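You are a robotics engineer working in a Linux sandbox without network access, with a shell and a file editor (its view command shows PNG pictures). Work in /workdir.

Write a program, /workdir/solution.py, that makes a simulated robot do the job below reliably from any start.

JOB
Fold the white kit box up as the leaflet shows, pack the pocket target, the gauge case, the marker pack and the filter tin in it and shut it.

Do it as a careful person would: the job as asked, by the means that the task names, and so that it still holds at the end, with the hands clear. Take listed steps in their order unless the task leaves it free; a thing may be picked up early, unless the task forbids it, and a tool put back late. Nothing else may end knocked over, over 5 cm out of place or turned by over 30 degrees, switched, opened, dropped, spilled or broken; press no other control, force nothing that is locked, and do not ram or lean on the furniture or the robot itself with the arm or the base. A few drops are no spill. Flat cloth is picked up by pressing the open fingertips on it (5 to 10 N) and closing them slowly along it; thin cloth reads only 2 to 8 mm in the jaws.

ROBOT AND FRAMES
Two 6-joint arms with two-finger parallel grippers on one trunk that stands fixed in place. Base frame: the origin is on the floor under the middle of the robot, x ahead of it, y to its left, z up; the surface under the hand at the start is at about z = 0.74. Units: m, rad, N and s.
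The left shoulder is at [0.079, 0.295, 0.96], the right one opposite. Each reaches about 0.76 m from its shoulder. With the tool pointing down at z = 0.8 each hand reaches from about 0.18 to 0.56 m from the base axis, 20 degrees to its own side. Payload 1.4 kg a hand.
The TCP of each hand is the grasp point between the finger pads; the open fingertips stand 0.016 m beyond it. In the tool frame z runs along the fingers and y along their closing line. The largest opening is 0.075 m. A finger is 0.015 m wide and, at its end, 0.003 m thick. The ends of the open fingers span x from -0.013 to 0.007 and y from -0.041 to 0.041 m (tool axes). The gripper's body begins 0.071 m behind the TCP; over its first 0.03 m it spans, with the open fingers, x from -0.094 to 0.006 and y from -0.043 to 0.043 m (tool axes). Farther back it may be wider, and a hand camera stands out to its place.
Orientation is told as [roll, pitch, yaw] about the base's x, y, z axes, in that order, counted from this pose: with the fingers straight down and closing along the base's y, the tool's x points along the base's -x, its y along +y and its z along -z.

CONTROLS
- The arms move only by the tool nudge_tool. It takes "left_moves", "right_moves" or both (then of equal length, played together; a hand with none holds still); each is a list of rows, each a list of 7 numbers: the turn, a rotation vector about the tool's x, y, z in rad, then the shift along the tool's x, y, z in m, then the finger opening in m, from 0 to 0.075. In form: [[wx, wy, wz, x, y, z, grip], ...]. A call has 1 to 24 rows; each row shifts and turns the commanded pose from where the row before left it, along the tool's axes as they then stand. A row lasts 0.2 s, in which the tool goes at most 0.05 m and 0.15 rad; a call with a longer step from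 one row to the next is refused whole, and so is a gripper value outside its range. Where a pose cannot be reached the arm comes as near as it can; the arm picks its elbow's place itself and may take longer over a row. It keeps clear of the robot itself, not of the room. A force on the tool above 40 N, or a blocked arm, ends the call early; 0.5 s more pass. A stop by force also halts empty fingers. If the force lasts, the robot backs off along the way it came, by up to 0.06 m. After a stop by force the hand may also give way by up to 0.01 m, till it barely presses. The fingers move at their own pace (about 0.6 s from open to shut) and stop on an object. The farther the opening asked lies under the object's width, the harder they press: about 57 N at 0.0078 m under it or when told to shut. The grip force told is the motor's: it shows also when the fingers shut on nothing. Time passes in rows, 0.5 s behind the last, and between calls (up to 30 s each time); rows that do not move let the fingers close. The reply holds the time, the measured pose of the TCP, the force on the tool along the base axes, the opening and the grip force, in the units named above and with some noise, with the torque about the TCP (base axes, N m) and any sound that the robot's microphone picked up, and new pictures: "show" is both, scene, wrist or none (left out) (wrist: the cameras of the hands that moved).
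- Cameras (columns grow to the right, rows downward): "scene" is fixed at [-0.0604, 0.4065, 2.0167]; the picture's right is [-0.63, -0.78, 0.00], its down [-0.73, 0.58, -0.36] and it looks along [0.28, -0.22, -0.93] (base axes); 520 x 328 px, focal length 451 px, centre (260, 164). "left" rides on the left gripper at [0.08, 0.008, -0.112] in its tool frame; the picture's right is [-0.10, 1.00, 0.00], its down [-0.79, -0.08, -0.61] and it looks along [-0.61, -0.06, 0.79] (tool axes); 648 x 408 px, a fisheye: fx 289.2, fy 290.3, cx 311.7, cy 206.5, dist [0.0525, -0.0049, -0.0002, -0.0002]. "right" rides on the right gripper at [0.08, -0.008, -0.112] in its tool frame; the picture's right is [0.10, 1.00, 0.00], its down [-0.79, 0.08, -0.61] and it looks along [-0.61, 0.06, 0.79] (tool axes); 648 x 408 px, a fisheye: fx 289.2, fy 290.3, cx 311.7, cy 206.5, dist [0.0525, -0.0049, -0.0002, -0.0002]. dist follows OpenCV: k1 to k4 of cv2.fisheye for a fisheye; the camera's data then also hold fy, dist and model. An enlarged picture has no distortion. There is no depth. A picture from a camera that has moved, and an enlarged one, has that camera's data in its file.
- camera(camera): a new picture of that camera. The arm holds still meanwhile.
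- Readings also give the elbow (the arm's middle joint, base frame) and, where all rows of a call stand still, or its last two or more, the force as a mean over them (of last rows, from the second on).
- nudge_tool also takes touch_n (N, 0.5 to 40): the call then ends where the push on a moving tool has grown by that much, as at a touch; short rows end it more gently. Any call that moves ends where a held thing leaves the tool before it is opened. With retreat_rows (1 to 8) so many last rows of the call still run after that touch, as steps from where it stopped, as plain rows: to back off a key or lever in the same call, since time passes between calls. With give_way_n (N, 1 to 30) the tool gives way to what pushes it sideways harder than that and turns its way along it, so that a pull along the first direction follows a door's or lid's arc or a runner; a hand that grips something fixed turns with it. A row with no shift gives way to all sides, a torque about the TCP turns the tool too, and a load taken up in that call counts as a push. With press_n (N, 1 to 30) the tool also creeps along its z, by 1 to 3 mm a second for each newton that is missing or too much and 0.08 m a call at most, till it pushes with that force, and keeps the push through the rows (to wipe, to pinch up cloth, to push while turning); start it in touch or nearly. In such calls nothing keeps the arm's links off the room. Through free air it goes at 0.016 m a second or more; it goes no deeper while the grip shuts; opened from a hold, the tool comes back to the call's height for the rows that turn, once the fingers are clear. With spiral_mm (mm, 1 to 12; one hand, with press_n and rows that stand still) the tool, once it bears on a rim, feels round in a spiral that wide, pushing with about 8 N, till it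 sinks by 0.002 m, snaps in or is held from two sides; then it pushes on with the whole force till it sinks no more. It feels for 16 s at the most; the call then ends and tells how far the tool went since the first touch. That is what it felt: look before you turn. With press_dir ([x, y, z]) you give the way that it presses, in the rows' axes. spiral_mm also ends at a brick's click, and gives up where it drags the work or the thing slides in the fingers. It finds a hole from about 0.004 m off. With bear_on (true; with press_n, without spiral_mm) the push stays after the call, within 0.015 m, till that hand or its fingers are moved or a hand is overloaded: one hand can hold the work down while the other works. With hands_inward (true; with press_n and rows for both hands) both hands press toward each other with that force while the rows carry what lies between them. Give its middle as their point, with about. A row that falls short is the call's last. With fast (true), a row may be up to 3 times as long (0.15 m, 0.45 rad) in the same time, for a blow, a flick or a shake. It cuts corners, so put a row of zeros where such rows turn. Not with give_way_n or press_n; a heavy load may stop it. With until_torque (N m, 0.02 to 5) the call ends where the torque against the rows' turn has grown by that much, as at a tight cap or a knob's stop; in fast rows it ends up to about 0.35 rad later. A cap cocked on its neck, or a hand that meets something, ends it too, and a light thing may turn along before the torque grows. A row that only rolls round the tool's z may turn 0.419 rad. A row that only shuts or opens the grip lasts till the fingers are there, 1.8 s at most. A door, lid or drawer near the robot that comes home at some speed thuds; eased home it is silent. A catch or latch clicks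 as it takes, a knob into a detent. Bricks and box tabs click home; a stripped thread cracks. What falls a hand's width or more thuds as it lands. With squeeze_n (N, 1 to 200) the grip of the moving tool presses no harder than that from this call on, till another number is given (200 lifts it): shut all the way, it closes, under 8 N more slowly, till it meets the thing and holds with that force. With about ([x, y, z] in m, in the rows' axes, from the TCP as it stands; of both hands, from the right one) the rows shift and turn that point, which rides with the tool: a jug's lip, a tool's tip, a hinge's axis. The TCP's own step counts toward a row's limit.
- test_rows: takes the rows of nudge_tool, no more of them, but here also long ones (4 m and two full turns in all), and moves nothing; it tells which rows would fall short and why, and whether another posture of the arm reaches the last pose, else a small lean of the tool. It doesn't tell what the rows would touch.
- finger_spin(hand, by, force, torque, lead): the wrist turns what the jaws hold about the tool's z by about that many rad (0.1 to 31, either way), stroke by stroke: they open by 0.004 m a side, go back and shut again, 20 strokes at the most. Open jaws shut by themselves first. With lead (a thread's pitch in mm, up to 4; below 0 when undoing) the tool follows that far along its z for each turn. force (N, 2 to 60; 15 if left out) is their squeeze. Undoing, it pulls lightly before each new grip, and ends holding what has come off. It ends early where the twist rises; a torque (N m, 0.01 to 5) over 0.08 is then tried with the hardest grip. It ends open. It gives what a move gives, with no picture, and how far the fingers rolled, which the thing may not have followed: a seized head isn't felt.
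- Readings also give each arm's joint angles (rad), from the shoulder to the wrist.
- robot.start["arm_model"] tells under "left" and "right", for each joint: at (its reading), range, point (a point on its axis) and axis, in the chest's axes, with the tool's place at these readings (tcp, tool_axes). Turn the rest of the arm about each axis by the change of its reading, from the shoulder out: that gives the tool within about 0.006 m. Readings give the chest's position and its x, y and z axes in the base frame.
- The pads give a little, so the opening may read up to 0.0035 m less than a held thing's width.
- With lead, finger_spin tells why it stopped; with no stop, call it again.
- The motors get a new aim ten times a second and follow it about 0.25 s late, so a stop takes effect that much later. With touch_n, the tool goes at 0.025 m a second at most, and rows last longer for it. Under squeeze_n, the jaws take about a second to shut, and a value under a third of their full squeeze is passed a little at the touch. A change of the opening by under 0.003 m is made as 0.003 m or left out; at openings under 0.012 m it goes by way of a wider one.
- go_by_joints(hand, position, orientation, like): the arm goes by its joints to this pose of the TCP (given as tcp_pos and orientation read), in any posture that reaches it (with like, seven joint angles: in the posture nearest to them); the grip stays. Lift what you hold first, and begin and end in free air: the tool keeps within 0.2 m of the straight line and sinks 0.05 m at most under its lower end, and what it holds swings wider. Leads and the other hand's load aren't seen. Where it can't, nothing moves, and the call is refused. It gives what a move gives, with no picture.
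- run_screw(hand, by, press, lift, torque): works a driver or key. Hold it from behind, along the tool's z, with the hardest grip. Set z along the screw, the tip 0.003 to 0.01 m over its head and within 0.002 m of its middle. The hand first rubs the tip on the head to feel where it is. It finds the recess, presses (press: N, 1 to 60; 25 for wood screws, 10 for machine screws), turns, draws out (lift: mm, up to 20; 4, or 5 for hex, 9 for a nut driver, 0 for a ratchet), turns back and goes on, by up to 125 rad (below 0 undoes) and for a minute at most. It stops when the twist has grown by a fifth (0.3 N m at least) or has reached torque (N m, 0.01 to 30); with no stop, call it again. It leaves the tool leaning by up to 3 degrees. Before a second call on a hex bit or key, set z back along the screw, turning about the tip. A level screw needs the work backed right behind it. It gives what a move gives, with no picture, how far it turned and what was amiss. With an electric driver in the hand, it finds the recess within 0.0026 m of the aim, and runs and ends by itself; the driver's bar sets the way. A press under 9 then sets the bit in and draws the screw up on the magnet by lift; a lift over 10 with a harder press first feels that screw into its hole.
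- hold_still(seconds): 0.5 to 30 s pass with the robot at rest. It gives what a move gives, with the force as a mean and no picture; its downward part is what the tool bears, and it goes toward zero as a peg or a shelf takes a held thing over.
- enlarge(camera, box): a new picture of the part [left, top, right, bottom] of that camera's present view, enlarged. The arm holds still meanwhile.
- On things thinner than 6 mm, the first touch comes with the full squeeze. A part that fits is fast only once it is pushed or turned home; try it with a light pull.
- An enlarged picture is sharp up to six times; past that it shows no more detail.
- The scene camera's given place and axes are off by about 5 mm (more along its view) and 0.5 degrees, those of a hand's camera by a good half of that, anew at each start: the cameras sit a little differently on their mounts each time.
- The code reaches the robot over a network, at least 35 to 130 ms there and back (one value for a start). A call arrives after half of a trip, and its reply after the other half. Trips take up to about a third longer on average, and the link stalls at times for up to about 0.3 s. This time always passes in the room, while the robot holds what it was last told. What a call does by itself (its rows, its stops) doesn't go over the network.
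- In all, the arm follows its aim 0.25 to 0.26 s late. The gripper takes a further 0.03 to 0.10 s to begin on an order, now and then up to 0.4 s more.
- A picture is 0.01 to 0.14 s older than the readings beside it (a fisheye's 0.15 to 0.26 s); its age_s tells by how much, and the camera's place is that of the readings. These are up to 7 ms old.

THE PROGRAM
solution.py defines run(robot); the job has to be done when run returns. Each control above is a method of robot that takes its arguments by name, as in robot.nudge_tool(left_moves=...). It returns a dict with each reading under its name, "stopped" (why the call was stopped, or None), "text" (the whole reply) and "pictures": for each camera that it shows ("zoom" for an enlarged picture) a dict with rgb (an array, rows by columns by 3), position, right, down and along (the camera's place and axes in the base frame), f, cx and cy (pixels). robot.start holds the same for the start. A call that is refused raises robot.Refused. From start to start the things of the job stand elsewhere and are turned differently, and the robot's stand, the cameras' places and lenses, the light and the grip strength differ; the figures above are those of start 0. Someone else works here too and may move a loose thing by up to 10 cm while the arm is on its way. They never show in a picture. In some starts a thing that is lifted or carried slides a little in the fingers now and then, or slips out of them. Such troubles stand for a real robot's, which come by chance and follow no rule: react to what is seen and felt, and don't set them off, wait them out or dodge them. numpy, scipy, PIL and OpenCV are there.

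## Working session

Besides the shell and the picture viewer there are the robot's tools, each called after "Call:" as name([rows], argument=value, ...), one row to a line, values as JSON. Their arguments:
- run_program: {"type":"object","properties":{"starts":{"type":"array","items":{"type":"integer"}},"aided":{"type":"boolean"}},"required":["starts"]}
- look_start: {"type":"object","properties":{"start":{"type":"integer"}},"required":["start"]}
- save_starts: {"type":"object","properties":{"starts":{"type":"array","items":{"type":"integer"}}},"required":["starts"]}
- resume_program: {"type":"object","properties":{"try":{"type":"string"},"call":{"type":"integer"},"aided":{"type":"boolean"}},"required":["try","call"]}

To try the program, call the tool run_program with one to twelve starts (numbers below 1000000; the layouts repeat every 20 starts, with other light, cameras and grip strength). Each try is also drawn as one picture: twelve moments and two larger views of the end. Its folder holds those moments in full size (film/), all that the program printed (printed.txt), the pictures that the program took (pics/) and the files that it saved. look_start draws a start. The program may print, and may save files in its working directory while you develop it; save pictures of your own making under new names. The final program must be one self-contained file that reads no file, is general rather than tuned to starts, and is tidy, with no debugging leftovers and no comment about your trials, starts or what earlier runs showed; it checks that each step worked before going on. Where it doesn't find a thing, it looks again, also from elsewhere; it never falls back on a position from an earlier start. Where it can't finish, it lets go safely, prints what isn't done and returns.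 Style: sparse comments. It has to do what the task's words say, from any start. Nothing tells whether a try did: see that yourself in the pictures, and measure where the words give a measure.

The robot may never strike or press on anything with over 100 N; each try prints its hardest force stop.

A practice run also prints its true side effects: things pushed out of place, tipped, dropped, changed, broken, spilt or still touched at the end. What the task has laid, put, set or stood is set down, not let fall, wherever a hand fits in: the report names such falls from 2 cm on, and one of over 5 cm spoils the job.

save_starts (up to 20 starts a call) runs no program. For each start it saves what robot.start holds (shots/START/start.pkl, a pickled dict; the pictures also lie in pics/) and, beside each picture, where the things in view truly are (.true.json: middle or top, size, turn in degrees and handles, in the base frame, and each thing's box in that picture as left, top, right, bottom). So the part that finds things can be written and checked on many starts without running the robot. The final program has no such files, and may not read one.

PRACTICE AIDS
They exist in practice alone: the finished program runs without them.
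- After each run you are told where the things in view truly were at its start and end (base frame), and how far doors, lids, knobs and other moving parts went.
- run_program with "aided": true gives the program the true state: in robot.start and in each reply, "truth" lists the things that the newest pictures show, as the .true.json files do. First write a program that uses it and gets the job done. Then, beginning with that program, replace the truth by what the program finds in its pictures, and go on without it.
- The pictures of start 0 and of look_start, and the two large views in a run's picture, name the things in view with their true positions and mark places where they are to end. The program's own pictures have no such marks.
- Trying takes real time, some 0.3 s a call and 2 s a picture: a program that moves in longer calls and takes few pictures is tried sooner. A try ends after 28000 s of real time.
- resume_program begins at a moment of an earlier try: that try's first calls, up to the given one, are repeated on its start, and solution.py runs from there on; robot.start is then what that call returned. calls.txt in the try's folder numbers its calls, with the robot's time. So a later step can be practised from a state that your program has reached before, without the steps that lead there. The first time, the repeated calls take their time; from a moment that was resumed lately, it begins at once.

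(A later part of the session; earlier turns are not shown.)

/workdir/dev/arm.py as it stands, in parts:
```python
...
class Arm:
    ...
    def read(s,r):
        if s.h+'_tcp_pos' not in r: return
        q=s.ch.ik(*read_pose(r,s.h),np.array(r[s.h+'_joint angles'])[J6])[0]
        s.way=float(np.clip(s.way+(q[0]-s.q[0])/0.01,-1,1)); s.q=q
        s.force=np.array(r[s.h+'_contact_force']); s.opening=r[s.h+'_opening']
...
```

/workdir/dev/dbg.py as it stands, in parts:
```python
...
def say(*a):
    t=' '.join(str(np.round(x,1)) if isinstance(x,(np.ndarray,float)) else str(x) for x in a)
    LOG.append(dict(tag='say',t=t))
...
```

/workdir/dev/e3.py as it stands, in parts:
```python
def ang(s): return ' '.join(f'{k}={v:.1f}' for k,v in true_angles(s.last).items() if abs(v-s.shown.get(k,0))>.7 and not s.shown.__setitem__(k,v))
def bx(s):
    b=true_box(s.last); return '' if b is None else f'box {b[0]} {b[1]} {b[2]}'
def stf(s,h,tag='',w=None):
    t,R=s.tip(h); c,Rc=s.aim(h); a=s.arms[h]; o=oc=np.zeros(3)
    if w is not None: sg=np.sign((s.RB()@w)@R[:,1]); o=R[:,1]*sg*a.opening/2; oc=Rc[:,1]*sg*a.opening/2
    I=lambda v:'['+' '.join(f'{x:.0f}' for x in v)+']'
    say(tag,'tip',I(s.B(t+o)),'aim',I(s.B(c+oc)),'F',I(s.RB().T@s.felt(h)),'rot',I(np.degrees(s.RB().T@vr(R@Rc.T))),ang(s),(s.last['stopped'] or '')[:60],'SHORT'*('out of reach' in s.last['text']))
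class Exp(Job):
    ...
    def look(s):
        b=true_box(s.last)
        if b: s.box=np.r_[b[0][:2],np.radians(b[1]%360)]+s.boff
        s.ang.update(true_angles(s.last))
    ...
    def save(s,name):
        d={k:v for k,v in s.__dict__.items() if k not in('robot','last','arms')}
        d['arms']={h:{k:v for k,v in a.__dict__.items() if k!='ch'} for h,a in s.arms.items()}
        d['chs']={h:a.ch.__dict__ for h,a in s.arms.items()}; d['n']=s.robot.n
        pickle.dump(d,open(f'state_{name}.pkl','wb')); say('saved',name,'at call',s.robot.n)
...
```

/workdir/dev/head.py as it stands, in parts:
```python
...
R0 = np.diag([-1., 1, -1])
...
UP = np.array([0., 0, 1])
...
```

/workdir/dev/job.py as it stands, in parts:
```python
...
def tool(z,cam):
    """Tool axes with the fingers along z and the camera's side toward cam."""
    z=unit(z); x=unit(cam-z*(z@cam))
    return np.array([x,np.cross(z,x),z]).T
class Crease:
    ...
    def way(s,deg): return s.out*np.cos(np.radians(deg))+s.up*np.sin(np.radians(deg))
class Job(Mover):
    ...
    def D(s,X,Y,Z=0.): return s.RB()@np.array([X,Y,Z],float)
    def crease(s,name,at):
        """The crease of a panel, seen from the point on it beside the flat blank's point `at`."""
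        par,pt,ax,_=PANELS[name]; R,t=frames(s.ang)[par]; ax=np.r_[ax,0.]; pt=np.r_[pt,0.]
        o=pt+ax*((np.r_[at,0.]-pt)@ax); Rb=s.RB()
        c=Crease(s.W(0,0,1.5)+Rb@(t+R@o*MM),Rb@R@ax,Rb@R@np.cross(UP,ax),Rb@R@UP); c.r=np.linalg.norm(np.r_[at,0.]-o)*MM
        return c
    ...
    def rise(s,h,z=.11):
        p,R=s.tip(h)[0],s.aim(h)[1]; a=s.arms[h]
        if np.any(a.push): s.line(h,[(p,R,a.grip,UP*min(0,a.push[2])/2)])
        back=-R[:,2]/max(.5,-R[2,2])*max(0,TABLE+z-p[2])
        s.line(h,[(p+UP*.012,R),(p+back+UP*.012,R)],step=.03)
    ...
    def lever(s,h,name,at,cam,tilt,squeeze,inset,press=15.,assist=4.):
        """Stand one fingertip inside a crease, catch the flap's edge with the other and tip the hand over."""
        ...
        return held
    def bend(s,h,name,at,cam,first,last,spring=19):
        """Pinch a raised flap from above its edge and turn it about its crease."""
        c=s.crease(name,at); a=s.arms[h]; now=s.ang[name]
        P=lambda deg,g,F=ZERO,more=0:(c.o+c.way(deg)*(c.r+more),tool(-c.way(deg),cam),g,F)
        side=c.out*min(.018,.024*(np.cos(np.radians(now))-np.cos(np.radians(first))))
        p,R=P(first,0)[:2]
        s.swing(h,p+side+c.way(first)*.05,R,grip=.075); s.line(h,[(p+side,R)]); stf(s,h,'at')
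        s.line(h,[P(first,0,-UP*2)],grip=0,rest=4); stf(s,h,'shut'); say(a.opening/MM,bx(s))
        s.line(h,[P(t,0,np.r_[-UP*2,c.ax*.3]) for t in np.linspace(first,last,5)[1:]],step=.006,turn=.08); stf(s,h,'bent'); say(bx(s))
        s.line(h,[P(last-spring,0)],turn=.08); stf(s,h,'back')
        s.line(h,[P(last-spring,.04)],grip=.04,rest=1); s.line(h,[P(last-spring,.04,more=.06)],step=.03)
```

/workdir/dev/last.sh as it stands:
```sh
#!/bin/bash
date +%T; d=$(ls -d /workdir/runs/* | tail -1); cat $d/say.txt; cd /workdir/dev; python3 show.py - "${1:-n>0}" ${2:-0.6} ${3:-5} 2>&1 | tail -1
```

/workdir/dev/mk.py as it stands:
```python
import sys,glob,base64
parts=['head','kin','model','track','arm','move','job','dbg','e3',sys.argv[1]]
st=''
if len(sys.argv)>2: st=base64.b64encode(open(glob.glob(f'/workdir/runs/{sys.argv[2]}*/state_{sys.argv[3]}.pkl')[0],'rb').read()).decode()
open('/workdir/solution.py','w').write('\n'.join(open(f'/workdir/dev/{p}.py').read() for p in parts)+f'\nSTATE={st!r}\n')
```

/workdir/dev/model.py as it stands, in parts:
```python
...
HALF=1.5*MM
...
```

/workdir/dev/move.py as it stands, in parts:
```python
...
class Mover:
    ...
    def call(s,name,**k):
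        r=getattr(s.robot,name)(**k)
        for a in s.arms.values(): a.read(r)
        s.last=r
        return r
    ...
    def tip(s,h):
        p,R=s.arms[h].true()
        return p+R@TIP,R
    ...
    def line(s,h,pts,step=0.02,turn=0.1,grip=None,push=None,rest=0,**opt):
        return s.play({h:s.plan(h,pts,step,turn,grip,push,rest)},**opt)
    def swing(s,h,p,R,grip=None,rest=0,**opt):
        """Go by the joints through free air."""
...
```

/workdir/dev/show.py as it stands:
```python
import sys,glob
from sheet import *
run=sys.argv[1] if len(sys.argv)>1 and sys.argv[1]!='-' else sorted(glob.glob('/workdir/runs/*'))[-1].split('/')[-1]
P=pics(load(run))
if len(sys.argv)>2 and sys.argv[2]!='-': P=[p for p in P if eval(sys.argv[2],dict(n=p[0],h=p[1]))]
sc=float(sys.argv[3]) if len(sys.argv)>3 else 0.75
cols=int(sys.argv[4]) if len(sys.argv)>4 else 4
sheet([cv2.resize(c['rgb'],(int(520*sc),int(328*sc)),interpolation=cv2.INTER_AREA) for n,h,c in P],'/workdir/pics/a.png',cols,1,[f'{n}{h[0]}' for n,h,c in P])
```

```bash
cd /workdir/dev && ./last.sh
```

```text
01:34:52
bent tip [89 -10 15] aim [88 -10 15] F [1 0 0] rot [0 -0 0] sideR=104.3  
off tip [119 -12 70] aim [117 -10 71] F [-0 0 0] rot [-0 -0 0] sideR=60.8  
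later tip [116 -10 73] aim [117 -10 71] F [-1 -0 -2] rot [-0 0 0]   
down tip [88 -11 19] aim [89 -10 20] F [1 0 -11] rot [0 0 0]   
0.06 0.061 tip [92 -12 18] aim [82 -10 17] F [1 0 -14] rot [-0 -2 0]   
0.045 0.045 tip [102 -13 15] aim [76 -10 13] F [-2 0 -11] rot [-1 -6 1] sideR=50.8  
0.032 0.034 tip [102 -12 20] aim [70 -10 10] F [-3 -0 -13] rot [-1 -8 0] sideR=55.3  
0.022 0.025 tip [101 -13 25] aim [65 -10 8] F [-1 -1 -17] rot [-1 -9 1] sideR=63.0  
up tip [108 -13 20] aim [64 -10 11] F [-4 -1 -16] rot [-1 -9 1] sideR=46.3  
shut tip [97 -12 35] aim [75 -10 13] F [-3 -2 -29] rot [-1 -4 0] sideR=74.3  
^^^^^^^^^^^^^^^^^^^^^^^
  File "solution.py", line 323, in play
    if early and 'touch_n' not in opt: raise Fault(r['stopped'] or [t for t in r['text'].split('\n') if 'out of reach' in t][0])
                                       ^^^^^^^^^^^^^^^^^^^^^^^^^^^^^^^^^^^^^^^^^^^^^^^^^^^^^^^^^^^^^^^^^^^^^^^^^^^^^^^^^^^^^^^^^
<run_path>.Fault: stopped in row 4 (left hand): the force on the tool passed its limit at 40 N (the readings are from after the stop); the commanded pose is now the measured one

ValueError: max() iterable argument is empty
```

```bash
cd /workdir/dev && python3 - <<'E'
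s=open('job.py').read()
j=s.index("    def bend(")
s=s[:j]+'''    def erect(s,h,name,at,cam,depth=.016):
        """Close the fingers over a half-raised flap, rising with its edge till it stands between them."""
        c=s.crease(name,at); a=s.arms[h]; first=min(80,s.ang[name]); R=tool(-UP,cam)
        e=min(depth,c.r*np.sin(np.radians(first))-.002)
        def pose(deg,more=0.,V=5.,dz=0.):
            t=np.radians(deg); d=e/np.tan(t)+.003/np.sin(t)
            return c.o+c.r*c.way(deg)+c.out*(HALF*np.sin(t)-d/2)+UP*(dz-e),R,min(.075,d+more),np.r_[-UP*V,c.ax*.3*min(1,(deg-first)/20)]
        s.swing(h,*pose(first,dz=.07)[:2],grip=pose(first,.03)[2])
        s.line(h,[pose(first,.03,0,.003)],rest=1,squeeze_n=200); stf(s,h,'at')
        s.line(h,[pose(first,.03,2),pose(first,.01,5),pose(first,-.002,7)],rest=1); stf(s,h,f'in {a.opening:.4f}')
        s.line(h,[pose(t,-.004) for t in np.linspace(first,90,9)[1:]],rest=2); stf(s,h,f'up {a.opening:.4f}')
        return c,(s.tip(h)[0]-c.o)@UP
    def overfold(s,h,name,at,cam,lean,last,hold=0):
        c,r=s.erect(h,name,at,cam); a=s.arms[h]
        c.o=c.o+c.out*((s.tip(h)[0]-c.o)@c.out)
        P=lambda deg:(c.o+c.way(deg)*r,tool(-c.way(deg),cam),0.,np.r_[-UP*3,c.ax*.3])
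        s.line(h,[P(t) for t in np.linspace(90,90+lean,4)[1:]],step=.006,turn=.1); stf(s,h,'turned')
        def Q(deg,tilt,F=1.,d=.016,more=0.):
            O=c.o+c.way(deg)*(r+more)-c.way(deg+90)*HALF; al=np.radians(np.clip((185-deg)/2.3,0,30)); mid=O-c.way(tilt)*d/2
            F=F*.28/r/np.sin(np.radians(deg-90)+al)*(-UP*np.cos(al)-c.out*np.sin(al))
            return mid,tool(-c.way(90+tilt),cam),d,np.r_[F,np.cross(O-mid,F)]
        s.line(h,[Q(90+lean+3,lean)]); stf(s,h,'open')
        for f in (.33,.67,1): s.line(h,[Q(90+lean+f*(last-90-lean),lean*(1-f))],step=.004,turn=.1); stf(s,h,'push')
        s.line(h,[Q(last,0,1.4)],rest=2); stf(s,h,'flat')
        if hold: s.call('hold_still',seconds=hold)
        s.line(h,[Q(150,0,.6),Q(125,0,.3,more=.004),Q(110,0,0,more=.02),Q(100,0,0,more=.05)],step=.008); stf(s,h,'off')
'''
open('job.py','w').write(s)
E
cat > y4.py <<'E'
def main(s):
    s.swing('right',np.r_[.3,-.3,.95],R0); s.swing('left',np.r_[.3,.5,.95],R0); s.call('camera',camera='scene')
    for name,sg in (('sideL',-1),('sideR',1)):
        for k in range(5):
            now=s.ang.get(name,0)
            if now>14: break
            try: s.lever('left',name,(sg*139,-10),s.D(0,-1),*((30,16,.003) if now<4 else (28,17,.015)))
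            except Fault as e: say(s.robot.n,str(e)[-120:]); s.rise('left')
            s.look(); say('   ',s.ang[name],bx(s))
        try: s.overfold('left',name,(sg*139,-10),s.D(0,-1),40 if sg<0 else 30,175)
        except Fault as e: say(s.robot.n,str(e)[-120:]); s.rise('left')
        s.look(); say(s.ang[name],bx(s)); s.save(name)
E
python3 mk.py y4 026 cal
```

```text
(no output)
```

Call:
resume_program(try="026_start13", call=16, aided=true)

```text
start 13: the program ran to its end; ended at 104 s after 39 calls; force stops 0; side effects: kit box is still touched; kit box left side is still touched; picture: runs/031_start13/film.png
truly, at the start (base frame, m): white kit box middle [0.402, 0.173, 0.741], turned 176.0 degrees; pocket target middle [0.343, -0.234, 0.752], turned -90.0 degrees; white kit box inside top [0.402, 0.171, 0.743], turned 176.0 degrees; gauge case middle [0.343, -0.31, 0.754], turned -90.0 degrees; marker pack middle [0.447, -0.234, 0.753], turned -90.0 degrees; filter tin middle [0.447, -0.31, 0.753], turned -90.0 degrees; kit goods tray middle [0.395, -0.272, 0.746], turned -90.0 degrees; white kit box lid flap middle [0.377, -0.144, 0.741], turned to 0.0 degrees (shut 90.0, open 0.0); white kit box right back ear middle [0.278, 0.072, 0.741], turned to 0.0 degrees (shut 90.0, open 0.0); white kit box right lid wing middle [0.28, -0.038, 0.741], turned to 0.0 degrees (shut 90.0, open 0.0); white kit box right side middle [0.287, 0.182, 0.741], turned to 0.0 degrees (shut 90.0, open 0.0); white kit box back wall middle [0.393, 0.062, 0.741], turned to -0.0 degrees (shut 90.0, open 0.0); white kit box lid middle [0.385, -0.043, 0.741], turned to 0.0 degrees (shut 90.0, open 0.0); white kit box left lid wing middle [0.49,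 -0.054, 0.741], turned to 0.0 degrees (shut 90.0, open 0.0); white kit box right front ear middle [0.296, 0.294, 0.741], turned to -0.0 degrees (shut 90.0, open 0.0); white kit box left back ear middle [0.509, 0.054, 0.741], turned to 0.0 degrees (shut 90.0, open 0.0)
truly, at the end (base frame, m): white kit box middle [0.385, 0.171, 0.741], turned 176.0 degrees; pocket target middle [0.343, -0.234, 0.752], turned -90.0 degrees; white kit box inside top [0.385, 0.169, 0.743], turned 176.0 degrees; gauge case middle [0.343, -0.31, 0.754], turned -90.0 degrees; marker pack middle [0.447, -0.234, 0.753], turned -90.0 degrees; filter tin middle [0.447, -0.31, 0.753], turned -90.0 degrees; white kit box left side middle [0.5, 0.163, 0.749], turned to 18.6 degrees (shut 90.0, open 0.0); white kit box left front ear middle [0.507, 0.275, 0.749], turned to -0.1 degrees (shut 90.0, open 0.0); white kit box left back ear middle [0.492, 0.053, 0.749], turned to 0.0 degrees (shut 90.0, open 0.0); white kit box front wall middle [0.393, 0.281, 0.742], turned to 0.4 degrees (shut 90.0, open 0.0); white kit box back wall middle [0.378, 0.06, 0.742], turned to 0.1 degrees (shut 90.0, open 0.0); white kit box wall top middle [0.395, 0.309, 0.742], turned to -0.0 degrees (shut 90.0, open 0.0); white kit box inner wall middle [0.397, 0.335, 0.742], turned to -0.0 degrees (shut 90.0, open 0.0); white kit box left lid wing middle [0.476, -0.055, 0.742], turned to 0.1 degrees (shut 90.0, open 0.0); white kit box right side middle [0.27, 0.179, 0.742], turned to 0.0 degrees (shut 90.0, open 0.0); kit goods tray middle [0.395, -0.272, 0.746], turned -90.0 degrees
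truly, parts that move: white kit box lid flap turns from 90 (shut) to 0 (open) degrees: 0 at the start, 0 to 0 on the way, 0 at the end; white kit box right back ear turns from 90 (shut) to 0 (open) degrees: 0 at the start, 0 to 0 on the way, 0 at the end; white kit box right lid wing turns from 90 (shut) to 0 (open) degrees: 0 at the start, 0 to 0 on the way, 0 at the end; white kit box right side turns from 90 (shut) to 0 (open) degrees: 0 at the start, 0 to 0 on the way, 0 at the end; white kit box back wall turns from 90 (shut) to 0 (open) degrees: -0 at the start, -0 to 0.1 on the way, 0.1 at the end; white kit box lid turns from 90 (shut) to 0 (open) degrees: 0 at the start, 0 to 0 on the way, 0 at the end; white kit box left lid wing turns from 90 (shut) to 0 (open) degrees: 0 at the start, 0 to 0.1 on the way, 0.1 at the end; white kit box right front ear turns from 90 (shut) to 0 (open) degrees: -0 at the start, -0 to -0 on the way, 0 at the end
```

```bash
cd /workdir/dev && ./last.sh
```

```text
01:38:46
lever sideL 0.0 30 open 53.8 50.6 12.0 49.3 grip 14.9 0.1 [-0.3 -1.1 10.1] sideL=5.1
    5.1 box [0.402, 0.173, 0.741] 176.0 0
lever sideL 5.1 28 open 58.5 62.4 42.4 58.6 grip 15.5 0.0 [ 0.3 -1.8 11.7] 
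    5.3 box [0.4, 0.173, 0.741] 176.0 0
lever sideL 5.3 28 open 61.9 62.3 48.1 58.5 grip 14.1 0.0 [ 1.5 -0.4 10.4] sideL=12.6
    12.6 box [0.396, 0.172, 0.741] 176.0 0
lever sideL 12.6 28 open 56.4 61.4 42.9 56.6 grip 8.6 15.3 [ 4.4 -0.5  9.2] sideL=42.5
    16.4 box [0.389, 0.171, 0.741] 176.0 0
at tip [-111 -8 6] aim [-113 -10 7] F [0 -0 1] rot [-0 0 -0] sideL=16.4  
in 0.0486 tip [-110 -8 3] aim [-113 -10 4] F [-0 -0 -7] rot [0 -1 -0] sideL=18.6  
s[h][i:i+24] for h in rows},**(opt if i+24>=n else {k:v for k,v in opt.items() if k!='show'}))
  File "solution.py", line 286, in call
    r=getattr(s.robot,name)(**k)
  File "solution.py", line 463, in f
    r=getattr(s._r,name)(**k); s.n+=1
           ~~~~~~~~~~~~^^
Refused: -0.0009999999999999992 is not a number from 0 to 0.075
```

```bash
cd /workdir/dev && ls -la && cat mk.py && cat head.py kin.py model.py
```

```text
total 5840
drwxr-xr-x 2 agent agent    4096 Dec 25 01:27 .
drwxr-xr-x 7 agent agent    4096 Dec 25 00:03 ..
-rw-r--r-- 1 agent agent    3013 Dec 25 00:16 arm.py
-rw-r--r-- 1 agent agent     615 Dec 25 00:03 base.py
-rw-r--r-- 1 agent agent    1535 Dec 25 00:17 dbg.py
-rw-r--r-- 1 agent agent    1114 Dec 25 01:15 dry.py
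-rw-r--r-- 1 agent agent    1324 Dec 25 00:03 e1.py
-rw-r--r-- 1 agent agent    1839 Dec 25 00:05 e2.py
-rw-r--r-- 1 agent agent    3670 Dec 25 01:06 e3.py
-rw-r--r-- 1 agent agent  673286 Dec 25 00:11 fit006.pkl
-rw-r--r-- 1 agent agent     657 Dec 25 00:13 head.py
-rw-r--r-- 1 agent agent    5931 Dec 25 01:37 job.py
-rw-r--r-- 1 agent agent    1421 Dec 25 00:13 kin.py
-rwxr-xr-x 1 agent agent     156 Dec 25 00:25 last.sh
-rw-r--r-- 1 agent agent     170 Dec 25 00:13 lib.py
-rw-r--r-- 1 agent agent 5100128 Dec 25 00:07 map.npy
-rw-r--r-- 1 agent agent     368 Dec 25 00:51 mk.py
-rw-r--r-- 1 agent agent    3714 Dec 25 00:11 model.py
-rw-r--r-- 1 agent agent    5313 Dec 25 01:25 move.py
-rw-r--r-- 1 agent agent    3894 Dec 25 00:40 move_old.py
-rw-r--r-- 1 agent agent     353 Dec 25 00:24 pin.py
-rwxr-xr-x 1 agent agent      83 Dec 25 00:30 py
-rw-r--r-- 1 agent agent    1014 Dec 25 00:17 sheet.py
-rw-r--r-- 1 agent agent     528 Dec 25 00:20 show.py
-rw-r--r-- 1 agent agent    1086 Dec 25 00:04 t1.py
-rw-r--r-- 1 agent agent    1166 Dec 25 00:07 t2.py
-rw-r--r-- 1 agent agent    2697 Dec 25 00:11 t3.py
-rw-r--r-- 1 agent agent    1606 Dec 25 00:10 t4.py
-rw-r--r-- 1 agent agent    2322 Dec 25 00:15 t5.py
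-rw-r--r-- 1 agent agent     967 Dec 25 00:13 t6.py
-rw-r--r-- 1 agent agent    2181 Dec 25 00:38 t7.py
-rw-r--r-- 1 agent agent     692 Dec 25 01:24 t8.py
-rw-r--r-- 1 agent agent    4130 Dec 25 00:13 track.py
-rw-r--r-- 1 agent agent     440 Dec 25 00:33 txt.py
-rw-r--r-- 1 agent agent     802 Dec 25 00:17 x1.py
-rw-r--r-- 1 agent agent    1036 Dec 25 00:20 x2.py
-rw-r--r-- 1 agent agent    1083 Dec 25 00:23 x3.py
-rw-r--r-- 1 agent agent    1310 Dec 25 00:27 x4.py
-rw-r--r-- 1 agent agent     884 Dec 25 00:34 x5.py
-rw-r--r-- 1 agent agent    1221 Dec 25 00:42 x6.py
-rw-r--r-- 1 agent agent    1279 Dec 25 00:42 x7.py
-rw-r--r-- 1 agent agent    1586 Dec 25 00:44 x8.py
-rw-r--r-- 1 agent agent    1460 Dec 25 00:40 xl.py
-rw-r--r-- 1 agent agent     605 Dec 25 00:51 y1.py
-rw-r--r-- 1 agent agent    1261 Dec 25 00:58 y2.py
-rw-r--r-- 1 agent agent    2201 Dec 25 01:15 y3.py
-rw-r--r-- 1 agent agent     703 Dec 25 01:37 y4.py
-rw-r--r-- 1 agent agent    1966 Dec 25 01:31 y5.py
import sys,glob,base64
parts=['head','kin','model','track','arm','move','job','dbg','e3',sys.argv[1]]
st=''
if len(sys.argv)>2: st=base64.b64encode(open(glob.glob(f'/workdir/runs/{sys.argv[2]}*/state_{sys.argv[3]}.pkl')[0],'rb').read()).decode()
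open('/workdir/solution.py','w').write('\n'.join(open(f'/workdir/dev/{p}.py').read() for p in parts)+f'\nSTATE={st!r}\n')
import numpy as np
import cv2
from scipy.ndimage import map_coordinates
from scipy.optimize import least_squares
from scipy.spatial.transform import Rotation as Rot

R0 = np.diag([-1., 1, -1])
TABLE = 0.74
UP = np.array([0., 0, 1])


def rv(v):
    return Rot.from_rotvec(np.asarray(v, float)).as_matrix()


def vr(R):
    return Rot.from_matrix(R).as_rotvec()


def rx(deg):
    return rv([np.radians(deg), 0, 0])


def ry(deg):
    return rv([0, np.radians(deg), 0])


def rz(deg):
    return rv([0, 0, np.radians(deg)])


def read_pose(r, h):
    return np.array(r[h + '_tcp_pos'], float), Rot.from_euler('xyz', r[h + '_orientation']).as_matrix() @ R0


def skew(a): return np.array([[0,-a[2],a[1]],[a[2],0,-a[0]],[-a[1],a[0],0]])
J6=[0,1,3,4,5,6]
class Chain:
    def __init__(s,start,h):
        m=start['arm_model'][h]
        C=np.array(start['chest axes'],float).T; o=np.array(start['chest position'],float)
        s.q0=np.array(m['at'])[J6]; s.lo,s.hi=np.array(m['range'])[J6].T
        s.pt=np.array(m['point'])[J6]@C.T+o
        a=np.array(m['axis'])[J6]@C.T; s.ax=a/np.linalg.norm(a,axis=1)[:,None]
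        s.p=C@np.array(m['tcp'])+o
        s.R=Rot.from_matrix(C@np.array(m['tool_axes']).T).as_matrix()
        s.K=[skew(a) for a in s.ax]; s.K2=[k@k for k in s.K]
    def fk(s,q):
        R=np.eye(3);t=np.zeros(3);P=[];A=[]
        for i in range(6):
            P.append(R@s.pt[i]+t);A.append(R@s.ax[i])
            d=q[i]-s.q0[i]; Q=np.eye(3)+np.sin(d)*s.K[i]+(1-np.cos(d))*s.K2[i]
            t=t+R@(s.pt[i]-Q@s.pt[i]);R=R@Q
        return R@s.p+t,R@s.R,np.array(P),np.array(A)
    def jac(s,q):
        p,R,P,A=s.fk(q)
        return p,R,np.vstack([np.cross(A,p-P).T,A.T])
    def ik(s,p,R,q,n=40,free=False):
        q=np.array(q,float)
        for _ in range(n):
            pc,Rc,J=s.jac(q)
            e=np.r_[p-pc,0.2*vr(R@Rc.T)]; J[3:]*=0.2
            if e@e<1e-9:break
            d=J.T@np.linalg.solve(J@J.T+1e-4*np.eye(6),e)
            q=np.clip(q+d*min(1,0.4/np.abs(d).max()),s.lo-0.3*free,s.hi+0.3*free)
        return q,float(np.linalg.norm(e))
MM=0.001
HALF=1.5*MM
def _both(pts): return list(pts)+[(-x,y) for x,y in pts[::-1]]
def _panels():
    # name: parent, point on the crease, its axis, outline of the flat panel (mm)
    P={'base':(None,None,None,_both([(91.5,-86.5),(91.5,86.5)]))}
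    P['front']=('base',(0,-86.5),(-1,0),_both([(92.5,-134.7),(92.5,-94),(91.2,-86.5)]))
    P['top']=('front',(0,-134.7),(-1,0),_both([(88.7,-141.5),(88.7,-134.7)]))
    P['inner']=('top',(0,-141.5),(-1,0),_both([(32,-187.1),(34.5,-190.1),(65.5,-190.1),(68,-187.1),(85.7,-187.1),(88.7,-141.5)]))
    P['back']=('base',(0,86.5),(1,0),_both([(91.1,86.5),(91.1,134.7)]))
    P['lid']=('back',(0,134.7),(1,0),_both([(87.3,134.7),(87.3,297.5)]))
    P['flap']=('lid',(0,297.7),(1,0),_both([(81.6,297.5),(70.3,335.8)]))
    for n,s in (('R',1),('L',-1)):
        m=lambda pts:[(s*x,y) for x,y in pts][::s]
        P['side'+n]=('base',(s*91.5,0),(0,-s),m([(91.5,-83.2),(139,-83.2),(139,83.2),(91.5,83.2)]))
        P['fear'+n]=('side'+n,(0,-83.2),(-1,0),m([(94,-142.9),(127.2,-142.9),(137.1,-122.8),(137.1,-83.2),(94,-83.2)]))
        P['bear'+n]=('side'+n,(0,83.2),(1,0),m([(93.8,83.2),(137.1,83.2),(137.1,118.3),(127,138.4),(93.8,138.4)]))
        P['wing'+n]=('lid',(s*87,0),(0,-s),m([(87.3,140),(95,141.8),(105.4,149.6),(116.7,164.8),(126.4,183.8),(126.4,274),(87.3,290)]))
    return P
PANELS=_panels()
NAMES=list(PANELS)
POLY={n:np.array(p[3])*MM for n,p in PANELS.items()}
SLOTS=[np.array([(a,-77.5),(b,-77.5),(b,-81.5),(a,-81.5)])*MM for a,b in ((32,68),(-68,-32))]
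def frames(ang):
    F={}
    for n,(par,pt,ax,_) in PANELS.items():
        if par is None:
            F[n]=(np.eye(3),np.zeros(3)); continue
        K=skew([ax[0],ax[1],0]); a=np.radians(ang.get(n,0.))
        Q=np.eye(3)+np.sin(a)*K+(1-np.cos(a))*K@K
        o=np.array([pt[0],pt[1],0])*MM; R,t=F[par]
        F[n]=(R@Q,t+R@(o-Q@o))
    return F
def inside(poly,xy):
    a=poly;b=np.roll(poly,-1,0);x=xy[:,:1];y=xy[:,1:2]
    dy=b[:,1]-a[:,1]
    hit=((a[:,1]>y)!=(b[:,1]>y))&(x<a[:,0]+(y-a[:,1])*(b[:,0]-a[:,0])/np.where(dy==0,1,dy))
    return hit.sum(1)%2==1
def _edge_samples(step=4*MM):
    out=[]
    for k,n in enumerate(NAMES):
        for poly in [POLY[n]]+(SLOTS if n=='base' else []):
            for a,b in zip(poly,np.roll(poly,-1,0)):
                L=np.linalg.norm(b-a); t=(b-a)/L; m=max(1,int(L/step))
                if L<3.5*MM: continue
                for f in (np.arange(m)+.5)/m:
                    p=a+f*(b-a); o=(p+0.3*MM*np.array([t[1],-t[0]]))[None]
                    j=[i for i,q in enumerate(NAMES) if q!=n and inside(POLY[q],o)[0]]
                    out.append((k,*p,*t,j[0] if j else -1))
    return np.array(out)
EDGES=_edge_samples()
def project(c,P):
    x,y,z=P[...,0],P[...,1],P[...,2]
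    if c.get('model')!='fisheye':
        z=np.maximum(z,1e-3)
        return np.stack([c['cx']-.5+c['f']*x/z,c['cy']-.5+c['f']*y/z],-1)
    r=np.hypot(x,y)+1e-12; t=np.minimum(np.arctan2(r,z),1.7); k=c['dist']; t2=t*t
    s=t*(1+t2*(k[0]+t2*(k[1]+t2*(k[2]+t2*k[3]))))/r
    return np.stack([c['cx']+c['f']*x*s,c['cy']+c['fy']*y*s],-1)
def rays(c,uv):
    uv=np.asarray(uv,float)
    if c.get('model')!='fisheye':
        d=np.stack([(uv[...,0]+.5-c['cx'])/c['f'],(uv[...,1]+.5-c['cy'])/c['f'],np.ones(uv.shape[:-1])],-1)
        return d/np.linalg.norm(d,axis=-1,keepdims=True)
    x=(uv[...,0]-c['cx'])/c['f'];y=(uv[...,1]-c['cy'])/c['fy'];r=np.hypot(x,y)+1e-12;t=r.copy();k=c['dist']
    for _ in range(8):
        t2=t*t;t=r/(1+t2*(k[0]+t2*(k[1]+t2*(k[2]+t2*k[3]))))
    return np.stack([np.sin(t)*x/r,np.sin(t)*y/r,np.cos(t)],-1)
def cam_pose(c):
    return np.array(c['position'],float),Rot.from_matrix(np.array([c['right'],c['down'],c['along']]).T).as_matrix()
```

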